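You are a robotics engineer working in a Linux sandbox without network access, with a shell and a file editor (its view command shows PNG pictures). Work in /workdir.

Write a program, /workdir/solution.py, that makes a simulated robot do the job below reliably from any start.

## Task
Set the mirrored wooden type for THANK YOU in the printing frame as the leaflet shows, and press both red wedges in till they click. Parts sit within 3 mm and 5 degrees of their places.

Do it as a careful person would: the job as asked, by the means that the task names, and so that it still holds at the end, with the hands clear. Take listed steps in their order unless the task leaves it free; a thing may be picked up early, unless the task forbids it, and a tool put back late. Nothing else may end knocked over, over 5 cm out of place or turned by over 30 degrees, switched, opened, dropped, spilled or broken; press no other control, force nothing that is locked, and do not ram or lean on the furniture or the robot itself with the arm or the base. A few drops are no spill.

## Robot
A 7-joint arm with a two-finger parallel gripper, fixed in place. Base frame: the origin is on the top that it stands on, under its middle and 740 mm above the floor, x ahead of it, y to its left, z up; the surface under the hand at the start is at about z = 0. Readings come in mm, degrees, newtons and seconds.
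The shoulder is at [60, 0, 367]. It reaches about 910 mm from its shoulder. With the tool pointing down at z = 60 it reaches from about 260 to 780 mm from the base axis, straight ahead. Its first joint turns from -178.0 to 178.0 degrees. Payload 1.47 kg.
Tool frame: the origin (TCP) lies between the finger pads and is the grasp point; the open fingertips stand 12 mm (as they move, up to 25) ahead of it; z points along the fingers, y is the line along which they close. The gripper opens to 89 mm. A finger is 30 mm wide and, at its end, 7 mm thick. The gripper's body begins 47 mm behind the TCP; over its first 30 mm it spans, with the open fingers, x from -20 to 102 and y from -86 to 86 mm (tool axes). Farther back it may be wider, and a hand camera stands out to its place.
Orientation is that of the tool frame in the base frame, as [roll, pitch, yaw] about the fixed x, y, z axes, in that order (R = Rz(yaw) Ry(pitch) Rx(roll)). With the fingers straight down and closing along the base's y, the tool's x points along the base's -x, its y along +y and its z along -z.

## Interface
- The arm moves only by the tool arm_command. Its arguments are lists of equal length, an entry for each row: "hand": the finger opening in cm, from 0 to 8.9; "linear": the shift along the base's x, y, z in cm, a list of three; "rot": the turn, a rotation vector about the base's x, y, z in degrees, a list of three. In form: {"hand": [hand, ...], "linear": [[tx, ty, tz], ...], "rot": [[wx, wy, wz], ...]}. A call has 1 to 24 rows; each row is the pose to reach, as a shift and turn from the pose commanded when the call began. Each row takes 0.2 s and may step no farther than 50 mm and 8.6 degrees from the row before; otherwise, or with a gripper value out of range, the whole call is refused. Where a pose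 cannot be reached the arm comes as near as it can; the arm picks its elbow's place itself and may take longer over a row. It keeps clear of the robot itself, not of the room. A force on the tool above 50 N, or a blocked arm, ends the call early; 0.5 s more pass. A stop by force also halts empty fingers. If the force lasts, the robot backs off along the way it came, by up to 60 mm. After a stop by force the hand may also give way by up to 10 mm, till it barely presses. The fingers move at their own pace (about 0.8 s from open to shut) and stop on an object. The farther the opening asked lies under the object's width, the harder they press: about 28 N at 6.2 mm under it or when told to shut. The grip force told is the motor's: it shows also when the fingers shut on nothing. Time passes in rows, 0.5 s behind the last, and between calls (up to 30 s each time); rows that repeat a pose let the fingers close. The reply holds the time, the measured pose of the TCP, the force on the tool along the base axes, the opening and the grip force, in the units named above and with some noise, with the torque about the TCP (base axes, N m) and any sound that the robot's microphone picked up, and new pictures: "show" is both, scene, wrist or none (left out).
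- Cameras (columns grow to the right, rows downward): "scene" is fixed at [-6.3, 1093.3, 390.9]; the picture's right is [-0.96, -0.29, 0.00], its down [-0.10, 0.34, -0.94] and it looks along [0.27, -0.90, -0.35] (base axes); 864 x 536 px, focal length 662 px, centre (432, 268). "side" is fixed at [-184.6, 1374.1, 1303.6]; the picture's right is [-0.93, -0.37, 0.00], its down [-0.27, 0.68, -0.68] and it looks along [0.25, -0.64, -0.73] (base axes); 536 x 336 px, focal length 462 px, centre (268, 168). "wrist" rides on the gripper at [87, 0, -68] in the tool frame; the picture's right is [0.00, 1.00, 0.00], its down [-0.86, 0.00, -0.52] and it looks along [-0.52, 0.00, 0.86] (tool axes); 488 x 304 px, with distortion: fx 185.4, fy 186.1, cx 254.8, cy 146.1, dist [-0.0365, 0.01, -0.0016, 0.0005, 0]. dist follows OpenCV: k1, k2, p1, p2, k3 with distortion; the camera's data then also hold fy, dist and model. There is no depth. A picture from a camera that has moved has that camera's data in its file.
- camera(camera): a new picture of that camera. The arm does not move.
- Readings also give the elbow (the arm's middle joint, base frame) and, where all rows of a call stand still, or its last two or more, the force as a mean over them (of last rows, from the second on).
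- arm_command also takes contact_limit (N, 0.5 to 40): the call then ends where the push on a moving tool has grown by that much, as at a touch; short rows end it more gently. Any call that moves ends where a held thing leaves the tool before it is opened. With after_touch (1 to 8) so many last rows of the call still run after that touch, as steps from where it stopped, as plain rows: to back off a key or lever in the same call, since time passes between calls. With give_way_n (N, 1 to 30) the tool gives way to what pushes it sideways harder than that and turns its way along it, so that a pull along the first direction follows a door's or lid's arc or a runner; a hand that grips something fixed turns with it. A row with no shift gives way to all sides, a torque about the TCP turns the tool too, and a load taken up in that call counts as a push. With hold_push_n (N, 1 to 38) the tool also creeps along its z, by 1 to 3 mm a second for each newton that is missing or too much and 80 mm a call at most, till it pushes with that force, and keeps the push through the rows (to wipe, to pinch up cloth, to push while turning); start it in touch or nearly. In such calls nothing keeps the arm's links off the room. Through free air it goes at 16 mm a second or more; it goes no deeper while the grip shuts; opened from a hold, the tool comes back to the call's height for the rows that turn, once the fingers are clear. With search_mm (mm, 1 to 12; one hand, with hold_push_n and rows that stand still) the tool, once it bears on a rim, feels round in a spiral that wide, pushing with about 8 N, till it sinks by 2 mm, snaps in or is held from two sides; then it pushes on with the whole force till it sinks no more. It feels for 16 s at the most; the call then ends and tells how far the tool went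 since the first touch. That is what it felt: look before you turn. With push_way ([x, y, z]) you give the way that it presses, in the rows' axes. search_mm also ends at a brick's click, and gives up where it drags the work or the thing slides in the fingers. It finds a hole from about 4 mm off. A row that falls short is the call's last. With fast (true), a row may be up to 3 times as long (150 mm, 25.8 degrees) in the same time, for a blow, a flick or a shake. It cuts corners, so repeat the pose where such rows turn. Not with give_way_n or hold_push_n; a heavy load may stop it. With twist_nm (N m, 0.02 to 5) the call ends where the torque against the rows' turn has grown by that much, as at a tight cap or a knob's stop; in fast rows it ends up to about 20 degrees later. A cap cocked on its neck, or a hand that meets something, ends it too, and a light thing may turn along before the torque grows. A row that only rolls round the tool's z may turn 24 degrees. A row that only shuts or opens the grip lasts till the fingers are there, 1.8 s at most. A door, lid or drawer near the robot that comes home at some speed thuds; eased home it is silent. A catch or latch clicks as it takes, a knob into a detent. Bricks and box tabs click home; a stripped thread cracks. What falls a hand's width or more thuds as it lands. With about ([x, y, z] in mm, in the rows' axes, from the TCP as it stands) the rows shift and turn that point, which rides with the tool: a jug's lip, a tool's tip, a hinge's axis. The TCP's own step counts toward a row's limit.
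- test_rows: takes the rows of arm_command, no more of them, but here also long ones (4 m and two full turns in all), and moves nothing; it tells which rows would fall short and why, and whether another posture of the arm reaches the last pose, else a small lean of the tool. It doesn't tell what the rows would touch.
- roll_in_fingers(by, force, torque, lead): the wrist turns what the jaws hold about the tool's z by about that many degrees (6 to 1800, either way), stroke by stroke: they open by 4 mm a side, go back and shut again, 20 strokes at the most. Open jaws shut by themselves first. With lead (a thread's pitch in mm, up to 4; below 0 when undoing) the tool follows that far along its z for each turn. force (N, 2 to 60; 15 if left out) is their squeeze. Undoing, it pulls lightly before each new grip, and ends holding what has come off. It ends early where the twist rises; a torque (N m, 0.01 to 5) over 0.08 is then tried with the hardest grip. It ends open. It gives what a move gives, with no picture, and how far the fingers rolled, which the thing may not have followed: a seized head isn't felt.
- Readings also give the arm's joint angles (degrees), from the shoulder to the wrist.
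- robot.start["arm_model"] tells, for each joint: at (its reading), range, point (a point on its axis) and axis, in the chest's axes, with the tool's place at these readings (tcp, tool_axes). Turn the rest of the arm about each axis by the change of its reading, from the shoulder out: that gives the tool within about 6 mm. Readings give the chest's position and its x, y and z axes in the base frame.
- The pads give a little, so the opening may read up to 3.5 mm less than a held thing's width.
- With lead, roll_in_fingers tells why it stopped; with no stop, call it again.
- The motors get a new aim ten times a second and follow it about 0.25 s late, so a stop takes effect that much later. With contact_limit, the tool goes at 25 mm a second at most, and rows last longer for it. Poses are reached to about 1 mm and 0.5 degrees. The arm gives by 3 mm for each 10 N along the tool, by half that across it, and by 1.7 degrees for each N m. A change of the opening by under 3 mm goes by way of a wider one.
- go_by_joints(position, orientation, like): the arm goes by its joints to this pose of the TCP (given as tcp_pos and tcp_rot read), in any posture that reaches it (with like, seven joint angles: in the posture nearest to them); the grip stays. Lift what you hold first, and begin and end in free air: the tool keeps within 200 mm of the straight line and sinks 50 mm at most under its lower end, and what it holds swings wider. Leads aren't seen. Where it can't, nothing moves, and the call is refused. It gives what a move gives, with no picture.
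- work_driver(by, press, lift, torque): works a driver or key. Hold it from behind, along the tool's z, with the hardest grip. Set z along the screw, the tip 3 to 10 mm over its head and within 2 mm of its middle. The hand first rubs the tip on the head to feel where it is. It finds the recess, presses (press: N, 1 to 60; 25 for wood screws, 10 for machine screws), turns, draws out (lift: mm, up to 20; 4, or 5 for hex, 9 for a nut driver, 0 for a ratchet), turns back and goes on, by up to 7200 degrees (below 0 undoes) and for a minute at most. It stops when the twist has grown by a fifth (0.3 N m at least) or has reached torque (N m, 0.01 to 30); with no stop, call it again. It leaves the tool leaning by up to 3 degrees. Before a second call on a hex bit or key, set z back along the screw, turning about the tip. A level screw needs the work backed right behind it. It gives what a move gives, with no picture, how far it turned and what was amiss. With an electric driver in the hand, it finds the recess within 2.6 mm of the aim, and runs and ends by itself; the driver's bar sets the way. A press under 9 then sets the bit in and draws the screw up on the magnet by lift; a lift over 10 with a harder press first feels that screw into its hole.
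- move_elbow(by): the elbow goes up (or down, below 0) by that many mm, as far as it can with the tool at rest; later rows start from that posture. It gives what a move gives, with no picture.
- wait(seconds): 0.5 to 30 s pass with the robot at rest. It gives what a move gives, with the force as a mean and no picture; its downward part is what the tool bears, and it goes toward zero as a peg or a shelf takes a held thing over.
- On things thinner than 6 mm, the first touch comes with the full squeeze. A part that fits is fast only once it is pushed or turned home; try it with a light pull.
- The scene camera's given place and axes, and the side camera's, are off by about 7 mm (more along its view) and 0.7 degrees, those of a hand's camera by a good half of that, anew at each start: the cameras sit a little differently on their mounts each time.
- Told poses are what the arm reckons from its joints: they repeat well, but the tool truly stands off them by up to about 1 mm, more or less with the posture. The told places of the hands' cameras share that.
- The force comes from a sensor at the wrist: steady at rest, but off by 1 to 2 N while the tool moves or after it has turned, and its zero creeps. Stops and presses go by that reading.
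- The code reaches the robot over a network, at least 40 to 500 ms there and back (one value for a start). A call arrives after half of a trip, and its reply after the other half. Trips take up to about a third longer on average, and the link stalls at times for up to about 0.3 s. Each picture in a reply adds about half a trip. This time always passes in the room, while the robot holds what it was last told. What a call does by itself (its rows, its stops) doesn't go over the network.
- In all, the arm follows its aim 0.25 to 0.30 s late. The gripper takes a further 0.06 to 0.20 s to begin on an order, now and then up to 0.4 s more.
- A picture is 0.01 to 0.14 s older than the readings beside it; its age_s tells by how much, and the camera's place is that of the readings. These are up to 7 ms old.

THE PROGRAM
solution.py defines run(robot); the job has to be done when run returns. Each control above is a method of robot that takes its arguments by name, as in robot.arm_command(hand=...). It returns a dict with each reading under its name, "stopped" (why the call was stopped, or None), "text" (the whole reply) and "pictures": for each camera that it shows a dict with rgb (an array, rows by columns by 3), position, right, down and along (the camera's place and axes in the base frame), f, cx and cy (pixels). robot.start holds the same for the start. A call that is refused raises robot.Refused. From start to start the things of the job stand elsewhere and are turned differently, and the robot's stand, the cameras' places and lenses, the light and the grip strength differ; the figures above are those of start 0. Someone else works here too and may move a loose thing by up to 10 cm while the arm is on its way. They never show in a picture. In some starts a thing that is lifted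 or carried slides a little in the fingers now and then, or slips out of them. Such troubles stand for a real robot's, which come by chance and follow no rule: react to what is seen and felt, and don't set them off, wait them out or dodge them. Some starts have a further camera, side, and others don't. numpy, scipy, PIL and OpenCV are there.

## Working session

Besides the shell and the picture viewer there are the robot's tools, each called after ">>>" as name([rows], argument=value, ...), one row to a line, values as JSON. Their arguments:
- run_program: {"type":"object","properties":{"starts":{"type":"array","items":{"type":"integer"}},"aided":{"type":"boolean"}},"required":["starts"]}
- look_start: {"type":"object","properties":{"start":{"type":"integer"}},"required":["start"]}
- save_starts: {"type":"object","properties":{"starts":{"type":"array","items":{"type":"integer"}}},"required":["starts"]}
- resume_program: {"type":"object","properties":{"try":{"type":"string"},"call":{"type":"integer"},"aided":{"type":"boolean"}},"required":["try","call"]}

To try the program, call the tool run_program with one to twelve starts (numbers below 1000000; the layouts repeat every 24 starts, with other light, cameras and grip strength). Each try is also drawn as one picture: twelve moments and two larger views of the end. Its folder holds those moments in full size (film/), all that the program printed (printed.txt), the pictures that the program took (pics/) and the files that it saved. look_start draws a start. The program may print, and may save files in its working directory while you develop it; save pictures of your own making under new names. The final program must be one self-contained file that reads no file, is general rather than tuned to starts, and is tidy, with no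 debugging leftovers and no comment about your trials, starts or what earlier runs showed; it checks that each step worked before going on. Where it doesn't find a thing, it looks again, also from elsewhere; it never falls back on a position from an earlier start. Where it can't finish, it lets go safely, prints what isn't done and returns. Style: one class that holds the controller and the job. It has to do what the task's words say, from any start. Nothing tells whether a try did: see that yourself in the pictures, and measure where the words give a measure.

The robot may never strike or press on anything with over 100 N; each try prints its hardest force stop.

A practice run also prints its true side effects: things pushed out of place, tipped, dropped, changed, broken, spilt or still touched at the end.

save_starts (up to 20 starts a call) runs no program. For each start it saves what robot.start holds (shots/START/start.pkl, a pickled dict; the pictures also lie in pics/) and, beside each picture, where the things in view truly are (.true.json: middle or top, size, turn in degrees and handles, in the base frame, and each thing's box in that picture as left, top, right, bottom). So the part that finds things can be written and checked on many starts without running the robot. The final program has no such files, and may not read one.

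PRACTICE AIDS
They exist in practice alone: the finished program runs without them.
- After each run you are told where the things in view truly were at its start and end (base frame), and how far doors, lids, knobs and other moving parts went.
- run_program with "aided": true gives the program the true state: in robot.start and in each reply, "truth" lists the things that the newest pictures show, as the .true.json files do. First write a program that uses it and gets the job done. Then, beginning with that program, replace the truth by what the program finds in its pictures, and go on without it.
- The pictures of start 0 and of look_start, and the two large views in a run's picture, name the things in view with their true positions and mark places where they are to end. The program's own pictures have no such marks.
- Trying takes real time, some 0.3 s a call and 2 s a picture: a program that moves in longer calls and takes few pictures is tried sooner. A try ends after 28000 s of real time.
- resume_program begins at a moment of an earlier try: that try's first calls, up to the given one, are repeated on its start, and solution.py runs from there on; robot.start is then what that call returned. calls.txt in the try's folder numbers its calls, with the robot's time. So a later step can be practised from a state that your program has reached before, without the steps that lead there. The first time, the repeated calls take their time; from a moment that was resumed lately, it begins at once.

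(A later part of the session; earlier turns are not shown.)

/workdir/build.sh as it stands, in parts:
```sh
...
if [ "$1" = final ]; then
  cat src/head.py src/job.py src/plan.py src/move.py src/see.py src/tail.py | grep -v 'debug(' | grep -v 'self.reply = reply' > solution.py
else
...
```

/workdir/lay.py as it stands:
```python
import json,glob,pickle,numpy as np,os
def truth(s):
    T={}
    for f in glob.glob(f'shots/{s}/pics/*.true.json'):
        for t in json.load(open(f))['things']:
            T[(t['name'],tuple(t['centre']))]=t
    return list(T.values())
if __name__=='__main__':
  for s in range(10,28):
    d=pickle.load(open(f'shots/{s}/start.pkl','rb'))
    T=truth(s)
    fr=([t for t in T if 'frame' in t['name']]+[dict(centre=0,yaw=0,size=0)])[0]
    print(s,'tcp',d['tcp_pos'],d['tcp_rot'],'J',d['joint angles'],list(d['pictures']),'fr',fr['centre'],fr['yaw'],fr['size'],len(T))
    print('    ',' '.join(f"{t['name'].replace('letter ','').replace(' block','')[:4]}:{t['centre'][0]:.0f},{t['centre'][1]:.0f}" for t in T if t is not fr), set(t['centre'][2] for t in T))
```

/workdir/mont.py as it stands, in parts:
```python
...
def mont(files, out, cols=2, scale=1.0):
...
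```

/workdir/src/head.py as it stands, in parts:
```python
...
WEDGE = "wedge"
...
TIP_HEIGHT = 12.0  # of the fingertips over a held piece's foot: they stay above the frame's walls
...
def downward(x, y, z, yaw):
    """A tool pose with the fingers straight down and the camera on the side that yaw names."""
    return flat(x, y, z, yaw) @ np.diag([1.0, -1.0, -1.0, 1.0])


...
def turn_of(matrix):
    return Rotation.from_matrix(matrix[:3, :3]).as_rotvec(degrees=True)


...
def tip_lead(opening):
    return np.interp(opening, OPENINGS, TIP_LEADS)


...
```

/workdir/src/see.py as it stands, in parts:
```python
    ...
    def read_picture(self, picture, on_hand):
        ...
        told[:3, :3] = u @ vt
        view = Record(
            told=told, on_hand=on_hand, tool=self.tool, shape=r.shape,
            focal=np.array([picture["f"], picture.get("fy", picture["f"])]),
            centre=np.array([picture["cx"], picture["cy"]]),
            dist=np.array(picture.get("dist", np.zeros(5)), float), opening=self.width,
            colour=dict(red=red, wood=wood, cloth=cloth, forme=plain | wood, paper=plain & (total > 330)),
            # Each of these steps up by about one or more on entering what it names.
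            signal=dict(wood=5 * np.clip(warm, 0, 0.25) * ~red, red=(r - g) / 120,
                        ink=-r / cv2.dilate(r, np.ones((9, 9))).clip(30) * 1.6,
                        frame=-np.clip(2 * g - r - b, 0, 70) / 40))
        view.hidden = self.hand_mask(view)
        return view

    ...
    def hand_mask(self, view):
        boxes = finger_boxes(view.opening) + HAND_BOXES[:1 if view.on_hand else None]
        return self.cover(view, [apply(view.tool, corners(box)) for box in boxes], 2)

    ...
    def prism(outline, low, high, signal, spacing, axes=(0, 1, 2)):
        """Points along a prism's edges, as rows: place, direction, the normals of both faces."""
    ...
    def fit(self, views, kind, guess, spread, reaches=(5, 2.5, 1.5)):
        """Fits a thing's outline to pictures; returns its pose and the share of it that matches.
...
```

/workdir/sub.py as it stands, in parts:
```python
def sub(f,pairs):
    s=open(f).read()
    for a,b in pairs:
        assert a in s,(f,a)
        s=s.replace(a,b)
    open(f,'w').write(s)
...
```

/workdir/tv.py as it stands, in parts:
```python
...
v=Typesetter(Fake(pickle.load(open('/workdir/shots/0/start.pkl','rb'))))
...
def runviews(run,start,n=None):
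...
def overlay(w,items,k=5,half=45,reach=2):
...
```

```bash
cd /workdir && cat src/plan.py src/move.py src/debug.py src/tail.py; cat tv.py sub.py mont.py t9.py
```

```text
    # ------------------------------------------------------------------ planning

    def obstacles(self):
        """Poses and boxes of all that the hand must keep clear of."""
        things = [(np.eye(4), np.array(PLATE) + [[-4], [4]]), (np.eye(4), COLUMN)]
        if self.frame is not None:
            things.append((self.frame, FRAME_BOX))
            things += [(self.frame @ slot.place, box_of(slot.kind)) for slot in self.slots if slot.filled]
        if self.sheet is not None:
            things += [(self.sheet_face(), SHEET_BOX), (self.wall, WALL_BOX)]
        return things + [(piece.pose, box_of(piece.kind)) for piece in self.loose]

    def clearance(self, tool, opening, load=None):
        """How near the hand, with any load, comes to anything: 20 at the most."""
        points = hand_skin(round(opening))
        if load is not None:
            points = np.concatenate([points, apply(load.grip, skin(box_of(load.kind), 10))])
        points = apply(tool, points)
        room = min(20.0, points[:, 2].min())
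        for where, box in self.obstacles():
            bounds = apply(where, corners(box))
            near = points[((points > bounds.min(0) - 20) & (points < bounds.max(0) + 20)).all(1)]
            if len(near):
                room = min(room, box_distance(near, where, box).min())
        return room

    def best_opening(self, pick, width):
        """The opening that leaves the fingers the most room round a piece, and that room."""
        openings = [min(width + extra, WIDE_OPEN) for extra in (16, 10, 26)]
        rooms = [min(self.clearance(raised(pick, up), opening) for up in (0, 15, HOVER)) for opening in openings]
        best = np.argmax(np.minimum(rooms, 6))
        return openings[best], rooms[best]

    def setting_grasps(self, kind, where, slot):
        """Upright grasps across a piece's length, with which it can go straight into its slot."""
        width, length, _ = SIZE[kind]
        seat, plans = self.frame @ slot.place, []
        flips = (0, 180) if kind in SYMMETRIC else (0,)
        for flip, side in product(flips if tilt_of(where) < 4 else (), (180, 0)):
            hold = downward(min(0, width / 2 - 18), 0, TIP_HEIGHT + tip_lead(length), side)
            pick, put = where @ flat(0, 0, 0, flip) @ hold, seat @ hold
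            if in_reach(pick) and in_reach(put) and self.clearance(raised(put, 20), length + 10) > 5:
                opening, room = self.best_opening(pick, length)
                turning = abs(twist_of(pick) - twist_of(self.aim)) + abs(twist_of(put) - twist_of(pick))
                strain = max(abs(twist_of(pick)), abs(twist_of(put)), 130) - 130
                if room > 1.5:
                    plans.append(Record(pick=pick, grip=inv(hold), opening=opening, width=length, spot=None,
                                        cost=turning / 100 + strain / 10 + (side == 0) - min(room, 6)))
        return sorted(plans, key=lambda plan: plan.cost)

    def plan_setting(self, piece, slot):
        plans = self.setting_grasps(piece.kind, piece.pose, slot)
        return next((plan for plan in plans if self.arm_reaches(plan)), None)

    def any_grasps(self, piece):
        """All grasps of a piece as it lies, from the plainest to the most slanted."""
        size, centre = SIZE[piece.kind], centre_of(piece.kind, piece.pose)
        options = product(range(3), (1, -1), range(-60, 61, 5), (0, 15, -15))
        for axis, sign, lean, skew in sorted(options, key=lambda o: abs(o[2]) + 1.5 * abs(o[3])):
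            across = sign * piece.pose[:3, axis]
            if abs(across[2]) > 0.65:
                continue
            side = np.cross(across, (0, 0, -1))
            side /= norm(side)
            square = pose(centre)
            square[:3, :3] = np.stack([side, across, np.cross(side, across)], 1)
            square = square @ pose(turn=(0, lean, 0)) @ pose((0, 0, -tip_lead(size[axis])))
            lowest = apply(square, hand_skin(round(size[axis] + 16)))[:, 2].min()
            square = raised(square, np.clip(4 - lowest, 0, 7))
            pick = flat(*centre, skew) @ pose(-centre) @ square
            if in_reach(pick):
                opening, room = self.best_opening(pick, size[axis])
                if room > 2.5:
                    yield Record(pick=pick, grip=inv(square) @ piece.pose, opening=opening, width=size[axis])

    def plan_staging(self, piece, slot):
        """A grasp and a free spot where the piece can be stood and taken up anew."""
        tested = 0
        for plan in self.any_grasps(piece):
            plan.spot = next(self.free_spots(piece.kind, plan.grip, plan.pick, slot), None)
            if plan.spot is not None:
                if self.arm_reaches(plan):
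                    return plan
                tested += 1
                if tested > 60:
                    break
        return None

    def free_spots(self, kind, grip, tool, slot=None):
        """Upright poses on bare table for a piece that the tool holds like this, the nearest first."""
        start = tool @ grip
        level = pose(turn=np.cross(start[:3, 2], (0, 0, 1)) / max(np.sin(np.radians(tilt_of(start))), 1e-6)
                     * tilt_of(start)) @ start
        radius, bearing = polar(start[:3, 3])
        points = [from_polar(r, b, 0) for r in range(320, 621, 30) for b in np.arange(-70, 71, 5) + bearing]
        points.sort(key=lambda point: norm(point - start[:3, 3]) + 0.5 * norm(point - self.frame[:3, 3]))
        found = 0
        for point in points:
            if not self.is_bare(point):
                continue
            for turn in (0, 30, -30, 60, -60):
                spot = flat(*point, yaw_of(level) + polar(point)[1] - bearing + turn)
                put = spot @ inv(grip)
                if in_reach(put) and self.clearance(put, WIDE_OPEN - 8) > 2 and (
                        slot is None or self.setting_grasps(kind, spot, slot)):
                    yield spot
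            found += 1
            if found > 8:
                return

    def is_bare(self, point):
        """Whether there is room for a piece and the fingers here, as the pictures last showed it."""
        if any(box_distance(point + (0, 0, 10), where, box) < 60 for where, box in self.obstacles()):
            return False
        x, y = np.meshgrid(*[np.linspace(-42, 42, 8)] * 2)
        patch, bare = point + np.stack([x, y, 0 * x], -1), np.zeros(x.shape, bool)
        for view in self.views:
            pixels = self.project(view, patch)
            shown = self.sample(view.hidden, pixels, 1.0) < 0.5
            bare[shown] = self.sample(view.colour["cloth"], pixels)[shown] > 0.5
        return bare.mean() > 0.95

    @staticmethod
    def swing(start, goal, step):
        """Tool poses from start to goal that go round the base and keep the wrist off its stop."""
        (r0, b0), (r1, b1) = polar(start[:3, 3]), polar(goal[:3, 3])
        turn = (b1 - twist_of(goal)) - (b0 - twist_of(start))
        if apart(start, goal)[1] < 10:
            turn = wrap(turn)
        lean = turn_of(flat(0, 0, 0, -turn) @ goal @ inv(start))
        length = norm([r1 - r0, max(r0, r1) * np.radians(b1 - b0), goal[2, 3] - start[2, 3]])
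        count = int(np.ceil(max(length / step, (abs(turn) + norm(lean)) / 7.5, 1)))
        path = []
        for share in np.arange(1, count + 1) / count:
            tool = flat(0, 0, 0, turn * share) @ pose(turn=lean * share) @ start
            tool[:3, 3] = from_polar(*(np.array([r0, b0, start[2, 3]]) * (1 - share)
                                       + np.array([r1, b1, goal[2, 3]]) * share))
            path.append(tool)
        return path

    def route(self, goal, opening):
        """The lowest way to a tool pose that touches nothing, or None."""
        def room(tool):
            return self.clearance(tool, opening, self.held)

        needed = min(8, room(self.aim) - 1, room(goal) - 1)
        for height, nearest, farthest in ((0, 240, 680), (0, 330, 560), (170, 330, 560), (340, 330, 560)):
            stops = []
            for tool in (self.aim, goal):
                radius, bearing = polar(tool[:3, 3])
                stops.append(tool.copy())
                stops[-1][:3, 3] = from_polar(np.clip(radius, nearest, farthest), bearing, max(tool[2, 3], height))
            stops = [self.aim, goal] if not height and apart(self.aim, goal)[0] < 80 and nearest < 300 else [
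                self.aim, *stops, goal]
            path = [tool for a, b in zip(stops, stops[1:]) if max(apart(a, b)) > 1e-3
                    for tool in self.swing(a, b, 30 if self.held else 45)] or [goal]
            if all(room(tool) >= needed for tool in path):
                return path
        return None

    def arm_reaches(self, plan):
        """Asks the robot whether it can follow the way to a grasp."""
        path = self.route(raised(plan.pick, HOVER), plan.opening)
        if path is None:
            return False
        path = path[::-1][::len(path) // 20 + 1][::-1] + [plan.pick]
        text = self.robot.test_rows(**self.rows(path, plan.opening))["text"]
        if "every row" not in text: debug('  test', plan.pick[:3, 3], twist_of(plan.pick), text[:200])
        return "fall short" not in text

    # ------------------------------------------------------------------ moving

    def note(self, reply):
        """Takes over the readings of a reply."""
        self.tool = pose(reply["tcp_pos"])
        self.tool[:3, :3] = Rotation.from_euler("xyz", reply["tcp_rot"], degrees=True).as_matrix()
        self.width, self.joints = reply["gripper_width"], reply["joint angles"]
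        self.force = np.array(reply["force"])
        self.heard += str(reply.get("heard", ""))
        self.reply = reply

    def rows(self, path, opening):
        return dict(hand=[float(opening) / 10] * len(path),
                    linear=[((tool[:3, 3] - self.aim[:3, 3]) / 10).tolist() for tool in path],
                    rot=[turn_of(tool @ inv(self.aim)).tolist() for tool in path])

    def follow(self, path, **options):
        """Sends the arm along tool poses; tells whether a touch stopped it."""
        for first in range(0, len(path), 22):
            part, before = path[first:first + 22], self.aim
            reply = self.robot.arm_command(**self.rows(part, self.opening), **options)
            self.note(reply)
            stopped = reply["stopped"] or ("out of reach" if "out of reach" in reply["text"] else "")
            touched = "as much as was asked" in stopped
            self.aim = part[-1]
            if touched:
                way = self.aim[:3, 3] - before[:3, 3]
                self.aim = pose(way * ((self.tool[:3, 3] - self.aim[:3, 3]) @ way) / (way @ way)) @ self.aim
            elif stopped:
                self.aim = self.tool
            if stopped and not touched or 'heard' in reply: debug('  !!', reply['text'].replace('\n', '; '))
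            if self.held is not None and self.width < self.held.width - 5:
                self.held = None
                self.leads.append(self.tool[:3, 3])
                raise Setback("the piece slipped out of the fingers")
            if stopped and not touched:
                self.knocks += "reach" not in stopped
                raise Setback(f"the arm was stopped ({stopped})")
            if touched:
                return True
        return False

    def move(self, goal, opening=None):
        """Goes straight to a tool pose, through free air."""
        self.glide(self.swing(self.aim, goal, 25), opening)

    def travel(self, goal, opening=None):
        """Goes to a tool pose round whatever is in the way."""
        path = self.route(goal, self.width if opening is None else opening)
        if path is None:
            raise Setback("there is no free way for the hand")
        self.glide(path, opening)

    def glide(self, path, opening):
        if opening is not None:
            self.opening = opening
        self.follow(path + path[-1:])
        # In free air the readings tell how far the reckoned aim has drifted from the robot's own.
        error = inv(self.aim) @ self.tool
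        self.aim = self.aim @ pose(0.3 * error[:3, 3], 0.3 * turn_of(error))

    def feel(self, goal, limit, step):
        """Goes to a tool pose in short steps; tells whether a touch stopped it."""
        return self.follow(self.swing(self.aim, goal, step), contact_limit=limit)

    def set_fingers(self, opening):
        self.opening = max(opening, 0)
        self.follow([self.aim] * 2)

    def straighten_arm(self):
        """Brings the elbow upright, high over the table, if the posture has strayed from that."""
        if max(abs(self.joints[2]), abs(self.joints[4]), abs(self.joints[6] - twist_of(self.tool))) < 40 and abs(
                self.joints[6]) < TWIST_LIMIT + 5:
            return
        debug('straighten', self.joints)
        radius, bearing = polar(self.frame[:3, 3])
        twist = np.clip(wrap(self.joints[6]), -140, 140)
        above = downward(*from_polar(np.clip(radius, 380, 520), bearing, 370), bearing - twist)
        self.travel(above)
        try:
            self.note(self.robot.go_by_joints(position=above[:3, 3].tolist(),
                                              orientation=[180.0, 0.0, float(wrap(bearing - twist))],
                                              like=[float(bearing), 0, 0, 120, 0, 60, float(twist)]))
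        except self.robot.Refused as refusal:
            print(f"The arm keeps its posture: {refusal}.")
        self.aim = self.tool
        debug('   ->', self.joints)



import time, pickle, traceback
np.set_printoptions(suppress=True, precision=1, linewidth=250)
_T = []


def debug(*words):
    print(f"[{_T[0].reply['t']:.0f}]" if _T and hasattr(_T[0], 'reply') else '', *[f'{w:.2f}' if isinstance(w, float) else w for w in words])


def run(robot):
    job = Typesetter(robot)
    _T.append(job)
    t0 = time.process_time()
    try:
        job.run()
    except Exception:
        print(traceback.format_exc())
    debug('cpu', time.process_time() - t0, 'views', len(job.views))
    pickle.dump(dict(mount=job.mount, frame=job.frame, sheet=job.sheet, tools=[(v.tool, v.opening, v.told) for v in job.views]), open('state.pkl', 'wb'))


def run(robot):
    Typesetter(robot).run()
import sys,pickle,time,glob,json,os
exec(''.join(open(f'/workdir/src/{n}.py').read() for n in ('head','job','plan','move','see')))
from lay import truth
from mont import mont
np.set_printoptions(suppress=True,linewidth=200,precision=2)
def debug(*a): print(*a)
class Fake:
    class Refused(Exception): pass
    def __init__(s,start): s.start=start
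v=Typesetter(Fake(pickle.load(open('/workdir/shots/0/start.pkl','rb'))))
def views(d):
    v.note(d)
    out={}
    for n,p in d['pictures'].items(): out[n]=v.read_picture(p,n=='wrist'); out[n].rgb=p['rgb']
    return out
def runviews(run,start,n=None):
    run=f'/workdir/runs/{run:03d}_start{start}'
    st=pickle.load(open(run+'/state.pkl','rb')); v.mount,v.frame,v.sheet=st['mount'],st['frame'],st['sheet']
    fs=sorted(glob.glob(run+'/pics/*_wrist.png'))[1:]; out=[]
    assert len(fs)==len(st['tools']),(len(fs),len(st['tools']))
    for f,(tool,op,told) in list(zip(fs,st['tools']))[:n]:
        p=json.load(open(f[:-4]+'.json')); p['rgb']=cv2.imread(f)[...,::-1].copy()
        p=dict(p,position=told[:3,3],right=told[:3,0],down=told[:3,1],along=told[:3,2])
        v.tool,v.width=tool,op
        w=v.read_picture(p,True); w.rgb=p['rgb']; w.name=os.path.basename(f); out.append(w)
    return out
def classes(w):
    im=np.zeros(w.shape+(3,),np.uint8)
    for n,c in (('forme',(70,70,70)),('paper',(230,230,230)),('cloth',(60,160,60)),('wood',(40,170,240)),('red',(0,0,255))): im[w.colour[n]]=c
    e=cv2.Canny(w.hidden.astype(np.uint8)*255,50,100)>0; im[e]=(255,0,255)
    return im
def overlay(w,items,k=5,half=45,reach=2):
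    if half:
        c=v.project(w,apply(items[0][1],[[0,0,11]]))[0]; x0,y0=int(c[0])-half,int(c[1])-half
        pad=cv2.copyMakeBorder(w.rgb[...,::-1],400,400,400,400,cv2.BORDER_CONSTANT)
        im=pad[y0+400:y0+400+2*half,x0+400:x0+400+2*half]
    else: x0=y0=0; im=w.rgb[...,::-1]
    im=cv2.resize(im,None,fx=k,fy=k,interpolation=cv2.INTER_CUBIC)
    for kind,where in items:
        hit,n=v.trace(w,kind,where,reach)
        for P,col in ((v.project(w,apply(where,hit[:,:3])),(255,255,0)),(hit[:,3:5],(0,255,255))):
            for p in P: cv2.circle(im,tuple(int(round(a)) for a in (p-(x0,y0)+.5)*k-.5),1,col,-1)
    return im
def sub(f,pairs):
    s=open(f).read()
    for a,b in pairs:
        assert a in s,(f,a)
        s=s.replace(a,b)
    open(f,'w').write(s)
def between(f,a,b,new):
    s=open(f).read(); i=s.index(a); j=s.index(b,i+1) if b else len(s)
    open(f,'w').write(s[:i]+new+s[j:])
import cv2, numpy as np, sys
def mont(files, out, cols=2, scale=1.0):
    ims=[cv2.imread(f) if isinstance(f,str) else f for f in files]
    ims=[cv2.resize(i,None,fx=scale,fy=scale,interpolation=cv2.INTER_CUBIC if scale>1 else cv2.INTER_AREA) for i in ims]
    h=max(i.shape[0] for i in ims); w=max(i.shape[1] for i in ims)
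    rows=(len(ims)+cols-1)//cols
    M=np.zeros((rows*h,cols*w,3),np.uint8)
    for k,i in enumerate(ims):
        M[k//cols*h:k//cols*h+i.shape[0],k%cols*w:k%cols*w+i.shape[1]]=i
    cv2.imwrite(out,M)
if __name__=='__main__':
    mont(sys.argv[4:],sys.argv[1],int(sys.argv[2]),float(sys.argv[3]))
exec(open('tv.py').read())
W=runviews(9,8)
P=flat(162.2,624.6,0,50.6); P2=flat(281.4,362.7,0,7.5)
sets=[]
for p in (P,P2):
    U=[w for w in W[:32] if v.fit([w],WEDGE,p,(2,2,0,0,0,3),(2,1.5))[1]>.5 and apart(p,v.camera(w))[0]<260]
    sets+=[(w,p) for w in U]
print(len(sets))
H=[w for w in W if 37<w.opening<39.4][:3]
for a,h in product((3,4,5,6),(5,7,9,11,14)):
    prof=[(-a,0),(a,0),(8,h),(8,21),(-8,21),(-8,h)]
    v.shapes[WEDGE]=[v.prism(prof,-19.5,19.5,'red',2,(0,2,1))]
    e=[];Q=[]
    for w,p in sets:
        q,s=v.fit([w],WEDGE,p,(2,2,0,0,0,3),(2,1.5)); hit,n=v.trace(w,WEDGE,q,1.5); Q.append((inv(p)@q)[:2,3])
        e+=list(((hit[:,3:5]-v.project(w,apply(q,hit[:,:3])))*hit[:,5:]).sum(1))
    o=''
    for w in H:
        g=w.tool@inv(downward(-10,0,TIP_HEIGHT+tip_lead(39),180)); p,q=v.fit([w],WEDGE,g,(3,1,3,0,6,1),(3,2,1.5)); c=inv(g)@p; o+=f' {c[:3,3].round(1)} {turn_of(c)[1]:.1f} {q:.2f}'
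    print(a,h,round(np.mean(e),2),round(np.mean(np.abs(e)),3),np.std(Q,0),o)
```

```bash
cd /workdir; cat > t10.py <<'E'
exec(open('tv.py').read())
W=runviews(9,8)
H=[w for w in W if 37<w.opening<39.4][:3]
W2=runviews(9,17); H+=[w for w in W2 if 37<w.opening<39.4][:1]
W3=runviews(9,0); H+=[w for w in W3 if 37<w.opening<39.4][:2]
prof=[(-4.5,0),(4.5,0),(8,14),(8,21),(-8,21),(-8,14)]
v.shapes[WEDGE]=[v.prism(prof,-19.5,19.5,'red',2,(0,2,1))]
ims=[]
for w in H:
    g=w.tool@inv(downward(-10,0,TIP_HEIGHT+tip_lead(39),180))
    ims.append(overlay(w,[(WEDGE,g)],k=5,half=50,reach=3))
mont(ims,'v/a.png',3,1)
E
python3 t10.py
```

```text
(no output)
```

View /workdir/v/a.png

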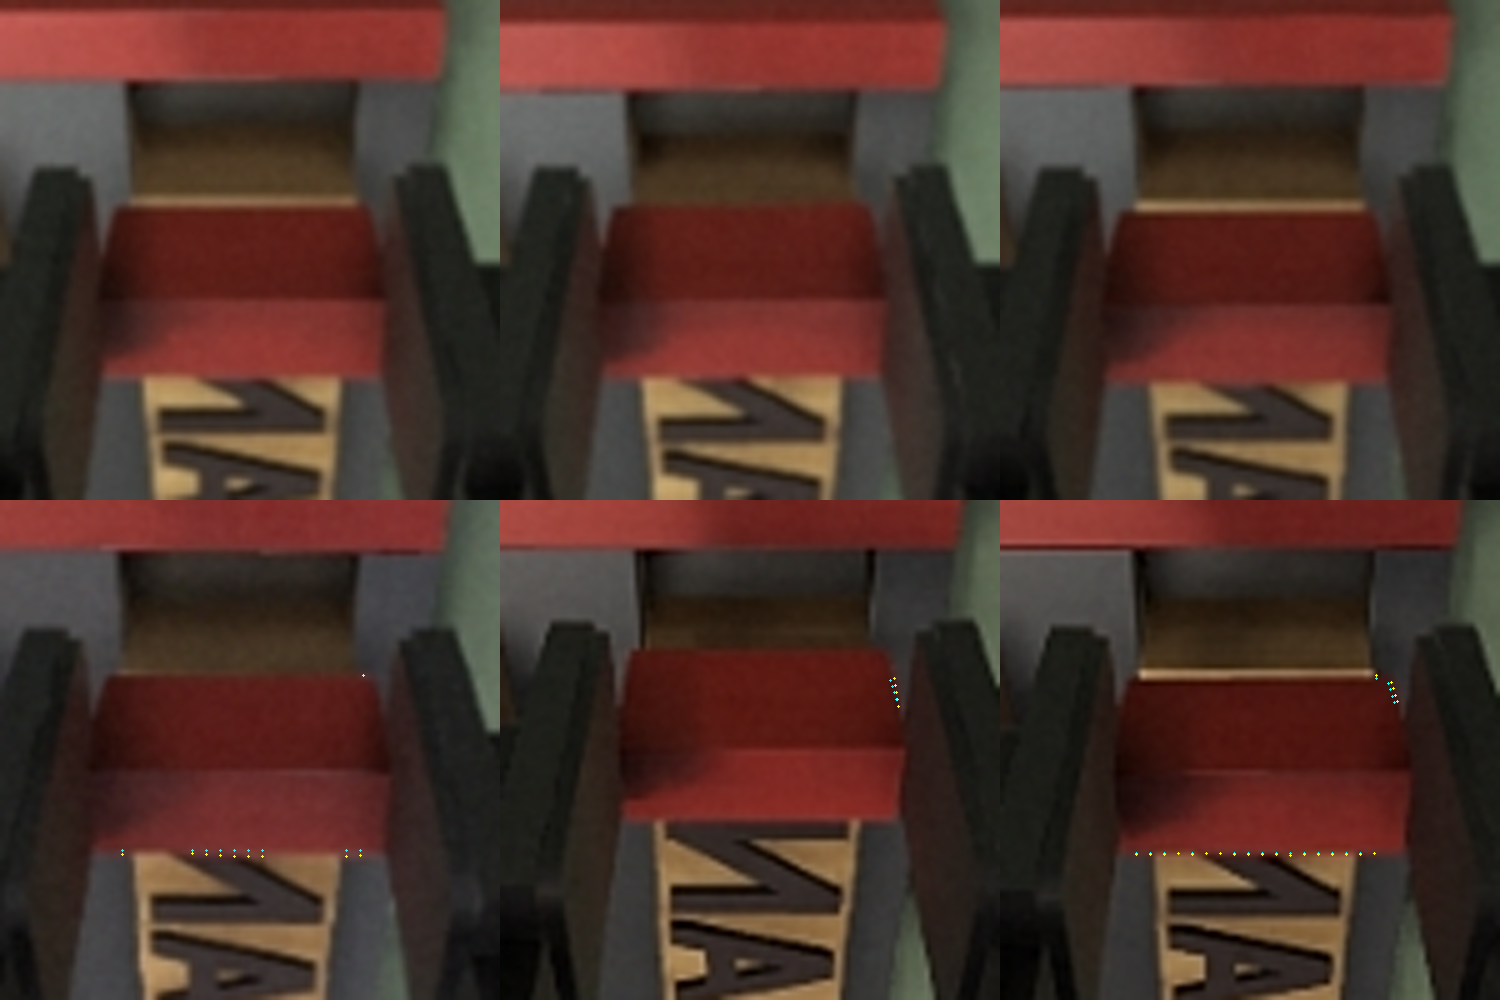

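```bash
cd /workdir && python3 - <<'E'
from sub import *
sub('src/see.py',[("red=(r - g) / 120,","red=(r - 1.7 * g + 0.8 * b) / 80,")])
E
cat > t10.py <<'E'
exec(open('tv.py').read())
W=runviews(9,8)
H=[w for w in W if 37<w.opening<39.4][:3]; m8=v.mount
W2=runviews(9,17); H+=[w for w in W2 if 37<w.opening<39.4][:1]; m17=v.mount
W3=runviews(9,0); H+=[w for w in W3 if 37<w.opening<39.4][:2]; m0=v.mount
M=[m8]*3+[m17,m0,m0]
for a,h in product((3,4,5,6),(7,14,20)):
  prof=[(-a,0),(a,0),(8,h),(8,21),(-8,21),(-8,h)]
  v.shapes[WEDGE]=[v.prism(prof,-19.5,19.5,'red',2,(0,2,1))]
  ims=[];o=''
  for w,m in zip(H,M):
    v.mount=m; w.hidden=v.hand_mask(w)
    g=w.tool@inv(downward(-10,0,TIP_HEIGHT+tip_lead(39),180))
    p,q=v.fit([w],WEDGE,g,(3,1,3,0,6,1),(7,3,2,1.5)); c=inv(g)@p; o+=f' {c[:3,3].round(1)} {turn_of(c)[1]:.1f} {q:.2f}'
    ims.append(overlay(w,[(WEDGE,p)],k=5,half=50,reach=3))
  print(a,h,o)
  if (a,h)==(5,14): mont(ims,'v/a.png',3,1)
E
python3 t10.py
```

```text
3 7  [-5.2 -1.5  3.3] 3.1 0.91 [-6.3 -2.   4.5] 1.9 0.91 [-3.1 -0.6  2.3] 7.8 0.87 [-6.2 -1.8  5.1] 2.1 0.95 [-6.6 -1.6  0.1] 3.2 0.98 [-4.1 -0.4  2.3] 10.4 0.93
3 14  [-4.9 -1.2  2.7] 5.9 0.91 [-6.5 -1.6  4.7] 1.3 0.90 [-3.6 -0.5  3.1] 3.3 0.87 [-6.3 -1.2  5.2] 1.8 0.97 [-5.4 -0.3 -1.8] 14.4 0.94 [-4.1  0.   2.4] 8.1 0.93
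3 20  [-5.5 -1.2  3.6] 2.3 0.88 [-6.4 -1.4  4.6] 1.4 0.88 [-3.7 -0.4  3.3] 2.6 0.86 [-6.2 -1.1  5.1] 1.9 0.97 [-5.3 -0.1 -1.9] 13.6 0.90 [-4.2  0.1  2.6] 7.1 0.93
4 7  [-2.1 -1.   1. ] 2.3 0.90 [-2.9 -1.3  1.9] 2.1 0.89 [-0.4 -0.3  0.8] 2.6 0.88 [-2.8 -1.   2.3] 2.8 0.95 [-2.3  0.  -4.4] 12.8 0.87 [-0.9  0.6 -0.3] 11.6 0.92
4 14  [-1.9 -0.7  0.7] 3.4 0.83 [-2.9 -0.9  1.9] 2.0 0.87 [-0.6 -0.1  1.1] 1.6 0.89 [-2.8 -0.6  2.3] 2.9 0.93 [-2.3  0.4 -4.5] 13.4 0.94 [-1.5  0.4  0.7] 3.8 0.93
4 20  [-2.  -0.6  0.9] 2.5 0.83 [-2.9 -0.8  2. ] 1.9 0.86 [-0.6 -0.   1.1] 1.4 0.86 [-2.8 -0.5  2.4] 2.5 0.89 [-2.4  0.4 -4.3] 12.9 0.94 [-1.5  0.4  0.9] 3.4 0.91
5 7  [ 0.5 -0.6 -0.6] -0.4 0.86 [-0.  -0.7 -0. ] 0.3 0.84 [ 1.9 -0.  -0.4] -1.0 0.85 [-0.  -0.5  0.4] 0.9 0.89 [ 0.3  0.4 -6.3] 10.1 0.95 [ 1.4  0.6 -1.4] 3.2 0.89
5 14  [ 0.6 -0.4 -0.7] -0.0 0.82 [ 0.  -0.5 -0. ] 0.2 0.81 [ 1.8  0.1 -0.3] -1.4 0.83 [-0.1 -0.2  0.4] 0.7 0.87 [ 0.1  0.4 -6. ] 7.8 0.93 [ 1.   0.8 -0.8] 1.1 0.88
5 20  [ 0.5 -0.3 -0.6] -0.4 0.82 [ 0.  -0.4 -0. ] 0.2 0.81 [ 1.8  0.2 -0.3] -1.5 0.83 [-0.1 -0.2  0.5] 0.7 0.87 [ 0.   0.5 -5.6] 4.8 0.93 [ 0.8  0.7 -0.6] 0.4 0.88
6 7  [ 3.2 -0.2 -2.1] -3.9 0.80 [ 3.  -0.2 -2.1] -1.3 0.80 [3.2 0.  0.1] -9.4 0.83 [ 2.6 -0.1 -1.1] -2.1 0.88 [ 2.4  0.4 -6.8] -0.0 0.95 [ 3.1  0.7 -1.6] -4.3 0.85
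6 14  [ 3.1 -0.2 -2. ] -4.0 0.78 [ 2.2 -0.3 -0.8] -5.4 0.81 [3.1 0.1 0.3] -9.9 0.83 [ 2.1 -0.  -0.5] -4.1 0.88 [ 2.1  0.5 -6.3] -1.3 0.93 [2.  0.6 0.1] -8.3 0.90
6 20  [ 2.2 -0.3 -0.6] -7.7 0.82 [ 2.1 -0.3 -0.7] -5.6 0.81 [3.  0.2 0.3] -10.0 0.83 [ 2.1  0.  -0.4] -4.3 0.88 [ 1.9  0.5 -6.1] -1.9 0.93 [1.8 0.6 0.3] -8.6 0.92
```

View /workdir/v/a.png

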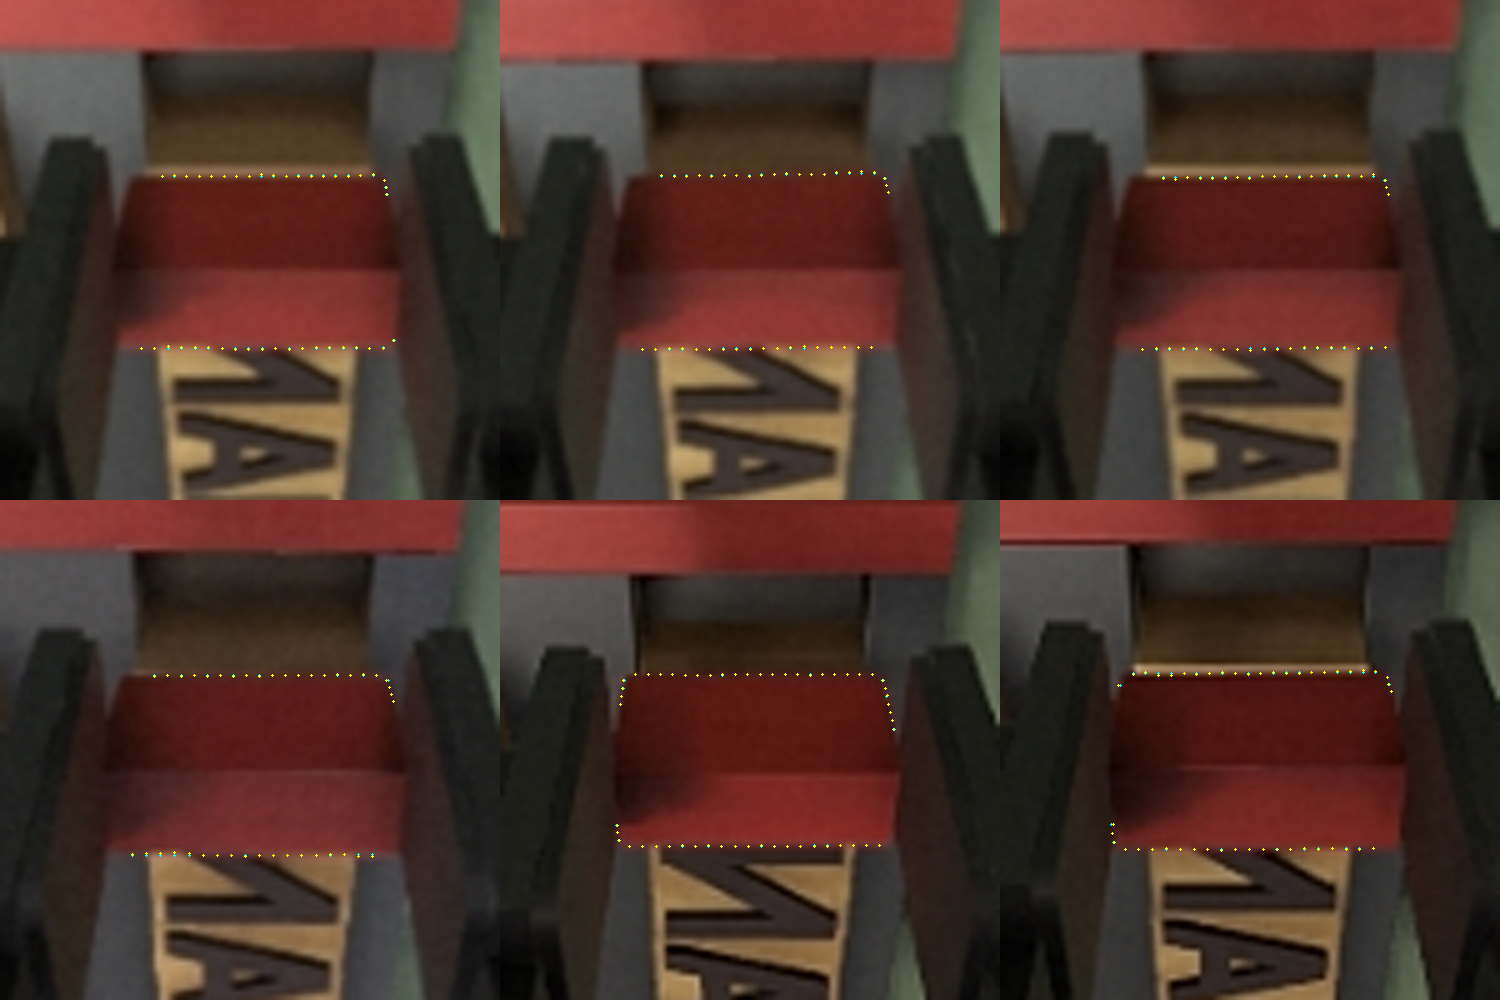

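```bash
cd /workdir && sed -i 's/for a,h in product((3,4,5,6),(5,7,9,11,14))/for a,h in product((4.5,5,5.5),(7,10,14,18,20.5))/' t9.py && python3 t9.py
```

```text
14
4.5 7 -0.25 0.302 [0.41 0.47]  [-0.7 -0.8  0.1] 1.0 0.86 [-1.3 -0.9  0.8] 1.6 0.87 [ 0.7 -0.2  0.3] 0.4 0.85
4.5 10 -0.2 0.273 [0.34 0.49]  [-0.7 -0.7  0. ] 1.4 0.85 [-1.3 -0.8  0.8] 1.6 0.87 [ 0.6 -0.1  0.4] 0.2 0.87
4.5 14 -0.13 0.254 [0.34 0.52]  [-0.7 -0.5  0.1] 1.1 0.83 [-1.3 -0.7  0.8] 1.6 0.85 [0.6 0.  0.4] 0.1 0.85
4.5 18 -0.03 0.238 [0.35 0.49]  [-0.7 -0.5  0.1] 1.1 0.83 [-1.3 -0.6  0.8] 1.6 0.83 [0.6 0.  0.4] 0.0 0.85
4.5 20.5 -0.0 0.265 [0.35 0.47]  [-0.7 -0.5  0.1] 1.1 0.83 [-1.3 -0.6  0.8] 1.6 0.83 [0.6 0.1 0.4] 0.0 0.84
5 7 -0.29 0.325 [0.38 0.48]  [ 0.5 -0.6 -0.6] -0.4 0.86 [-0.  -0.7  0. ] 0.3 0.84 [ 1.9 -0.  -0.4] -1.0 0.85
5 10 -0.25 0.299 [0.33 0.47]  [ 0.6 -0.5 -0.7] -0.0 0.84 [-0.  -0.6 -0. ] 0.3 0.85 [ 1.9  0.1 -0.3] -1.3 0.85
5 14 -0.19 0.277 [0.35 0.49]  [ 0.6 -0.4 -0.7] -0.1 0.82 [ 0.  -0.5 -0. ] 0.3 0.81 [ 1.8  0.1 -0.3] -1.4 0.83
5 18 -0.1 0.253 [0.39 0.47]  [ 0.5 -0.3 -0.6] -0.5 0.82 [ 0.  -0.4 -0. ] 0.2 0.79 [ 1.8  0.2 -0.3] -1.5 0.83
5 20.5 -0.07 0.28 [0.43 0.46]  [ 0.5 -0.3 -0.6] -0.5 0.82 [ 0.  -0.4 -0. ] 0.2 0.81 [ 1.8  0.2 -0.3] -1.5 0.85
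5.5 7 -0.33 0.358 [0.37 0.48]  [ 2.1 -0.3 -1.7] -0.8 0.81 [ 1.3 -0.5 -0.8] -0.9 0.82 [ 2.8  0.1 -0.5] -4.6 0.84
5.5 10 -0.29 0.33 [0.36 0.46]  [ 2.1 -0.3 -1.8] -0.6 0.82 [ 1.4 -0.4 -0.9] -1.0 0.80 [ 2.6  0.1 -0.3] -5.4 0.83
5.5 14 -0.25 0.308 [0.38 0.45]  [ 2.1 -0.2 -1.8] -0.5 0.80 [ 1.3 -0.3 -0.8] -1.0 0.81 [2.5 0.1 0. ] -6.1 0.83
5.5 18 -0.17 0.285 [0.43 0.44]  [ 2.  -0.2 -1.6] -1.3 0.80 [ 1.3 -0.3 -0.8] -1.0 0.81 [2.4 0.1 0. ] -6.2 0.83
5.5 20.5 -0.15 0.295 [0.43 0.44]  [ 2.  -0.2 -1.6] -1.3 0.80 [ 1.3 -0.3 -0.8] -1.1 0.79 [2.4 0.2 0. ] -6.2 0.83
```

```bash
cd /workdir && cat runs/009_start0/printed.txt | tail -60; cat lay.py; cat runs/009_start0/calls.txt | tail -30; ls runs/009_start0
```

```text
[372]   frame [ 0.1  0.1 -0.9] -0.01 1.00
[372]   sits D [1.  0.3] 0.39 0.96
[376]   stock w(66,514,0.89) 4 leads [(330, 436), (217, 434)]
[376] pick wedge [ 66.5 514.4   0. ] 67.65 0.89 open 55.00 twist 21.23 stage False
[387]   grip [-2.4  0.4 -4.1] [ 0.  29.   0.1] 0.63 (4, -8, 20)
[387]   frame [ 0.7  0.2 -1.1] -0.09 0.75
[387]   seat room -0.93 aside 0
wedge: the piece has slid in the fingers.
[387] put down [326.5 423.    0. ] -99.73
[400]   stock w(327,423,0.96) 3 leads [(209, 41), (217, 434)]
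[403]   stock w(326,422,1.00) 3 leads [(217, 434), (209, 41)]
[403] pick wedge [325.7 422.    0. ] 79.94 1.00 open 55.00 twist -21.70 stage False
[414]   grip [-0.  0. -0.] [-0. -0. -0.] 0.53 (4, -8, 20)
[414]   frame [ 0.2 -0.  -1.2] -0.00 0.77
[414]   seat room 2.00 aside 0
[420]   depth 6.10 [-0.1  0.2  0. ]
[422]   !! t: 421.9; tcp_pos: [228.4, 423.2, 44.2]; tcp_rot: [180.0, -0.2, 90.1]; force: [0.3, 3.4, -3.2]; torque: [0.12, 0.05, -0.03]; gripper_width: 38.8; finger_force: 25.0; joint angles: [52.6, 32.2, 13.3, 129.7, -20.8, 19.9, -6.7]; elbow: [171.9, 165.9, 588.0]; joints allow a turn about the tool's z of: [240.0, -200.0]; chest position: [0.1, 0.1, 367.0]; chest axes: [[1.0, 0.0, 0.0], [0.0, 1.0, 0.0], [0.0, 0.0, 1.0]]; heard: snap; stopped in row 6: the force on the tool changed by as much as was asked; the commanded pose now lies on the row's line, as far along as the tool got
[422]   home [-1.5 -0.7  0.1] [ 0.3  3.4 -3.2] snap
[426]   frame [-0.3  0.4 -1.1] -0.05 0.92
[426]   sits wedge [-1.  -0.3] 0.11 0.66
[432]   stock L(202,15,0.89) w(295,76,1.00) 3 leads [(217, 434)]
[432] pick wedge [295.4  76.3   0. ] 141.28 1.00 open 55.00 twist 54.78 stage False
[446]   grip [0.4 0.  0.5] [0.  0.3 0.1] 0.53 (4, -8, 20)
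[446]   frame [-0.3 -0.2 -1.1] 0.15 0.64
[446]   seat room 1.76 aside 0
[451]   depth 5.65 [0.1 0.1 0.2]
[454]   !! t: 453.8; tcp_pos: [161.2, 424.4, 44.6]; tcp_rot: [179.8, 0.3, 90.5]; force: [-3.3, -2.6, 10.2]; torque: [0.03, -0.06, -0.08]; gripper_width: 38.8; finger_force: 24.7; joint angles: [61.5, 30.2, 12.4, 133.4, -20.8, 18.4, 1.7]; elbow: [142.0, 174.0, 594.8]; joints allow a turn about the tool's z of: [230.0, -210.0]; chest position: [0.1, 0.1, 367.0]; chest axes: [[1.0, 0.0, 0.0001], [0.0, 1.0, 0.0001], [-0.0001, -0.0001, 1.0]]; heard: snap
[454]   home [-1.1 -0.8  0.7] [-3.3 -2.6 10.2] snap
[458]   frame [-4.2  0.2 -1. ] -0.02 0.66
[458]   sits wedge [ 4.  -0.2] 0.10 0.70
[461]   frame [ 3.1 -1.9  0.1] 0.22 0.98
[461]   sits wedge [0.7 1.4] 0.12 0.70
[463]   frame [ 1.1  1.1 -0.9] -0.23 1.00
[463]   sits T [0.1 3.2] 0.53 0.72
[466]   frame [ 0.8 -0.4 -1.2] -0.08 1.00
[466]   sits T [-0.3 -0.2] 0.61 0.93
[466]   frame [-0.7  0.4 -0.9] 0.08 1.00
[466]   sits H [-0.   0.2] 0.19 0.89
[466]   frame [ 0.   0.  -0.9] -0.01 1.00
[466]   sits A [-0.  -0.1] 0.23 0.92
[466]   frame [ 0.  -0.  -0.9] -0.00 1.00
[466]   sits N [0.1 0.6] 0.73 0.90
[466]   frame [ 0.  -0.  -0.9] 0.00 1.00
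[466]   sits K [-0.1  0.3] 0.09 0.90
[466]   frame [-0.   0.  -0.9] 0.00 1.00
[466]   sits Y [-0.2  0.7] 0.13 0.00
[469]   frame [-0.8 -0.5 -0. ] 0.02 1.00
[469]   sits Y [ 1.1 -0.3] 0.41 0.92
[469]   frame [ 0.8  0.5 -0.9] -0.02 1.00
[469]   sits O [0.4 0.3] 0.78 0.96
[469]   frame [ 0.   0.  -0.9] 0.00 1.00
[469]   sits U [0.4 0.5] 0.26 0.96
[469]   frame [-0.  -0.  -0.9] -0.00 1.00
[469]   sits D [0.8 0.6] 0.06 0.91
[469]   frame [ 0.  -0.  -0.9] -0.00 1.00
[469]   sits wedge [-0.7 -0.2] 0.17 0.61
[469]   frame [-0.   0.  -0.9] 0.00 1.00
[469]   sits wedge [-0.  -0.2] 0.33 0.73
THANK YOU is set and both wedges have clicked.
[472] cpu 26.74 views 50
import json,glob,pickle,numpy as np,os
def truth(s):
    T={}
    for f in glob.glob(f'shots/{s}/pics/*.true.json'):
        for t in json.load(open(f))['things']:
            T[(t['name'],tuple(t['centre']))]=t
    return list(T.values())
if __name__=='__main__':
  for s in range(10,28):
    d=pickle.load(open(f'shots/{s}/start.pkl','rb'))
    T=truth(s)
    fr=([t for t in T if 'frame' in t['name']]+[dict(centre=0,yaw=0,size=0)])[0]
    print(s,'tcp',d['tcp_pos'],d['tcp_rot'],'J',d['joint angles'],list(d['pictures']),'fr',fr['centre'],fr['yaw'],fr['size'],len(T))
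    print('    ',' '.join(f"{t['name'].replace('letter ','').replace(' block','')[:4]}:{t['centre'][0]:.0f},{t['centre'][1]:.0f}" for t in T if t is not fr), set(t['centre'][2] for t in T))
231 419.8 s arm_command
232 421.9 s arm_command
233 423.9 s arm_command
234 425.6 s arm_command
235 426.0 s camera
236 426.7 s test_rows
237 431.5 s arm_command
238 431.9 s camera
239 432.6 s test_rows
240 434.1 s arm_command
241 437.3 s arm_command
242 439.2 s arm_command
243 440.8 s arm_command
244 445.6 s arm_command
245 446.0 s camera
246 447.9 s arm_command
247 451.3 s arm_command
248 453.8 s arm_command
249 455.9 s arm_command
250 457.7 s arm_command
251 458.1 s camera
252 461.1 s arm_command
253 461.5 s camera
254 463.4 s arm_command
255 463.8 s camera
256 465.8 s arm_command
257 466.2 s camera
258 468.7 s arm_command
259 469.1 s camera
260 471.7 s arm_command
calls.txt
film
film.png
pics
printed.txt
solution.py
state.pkl
```

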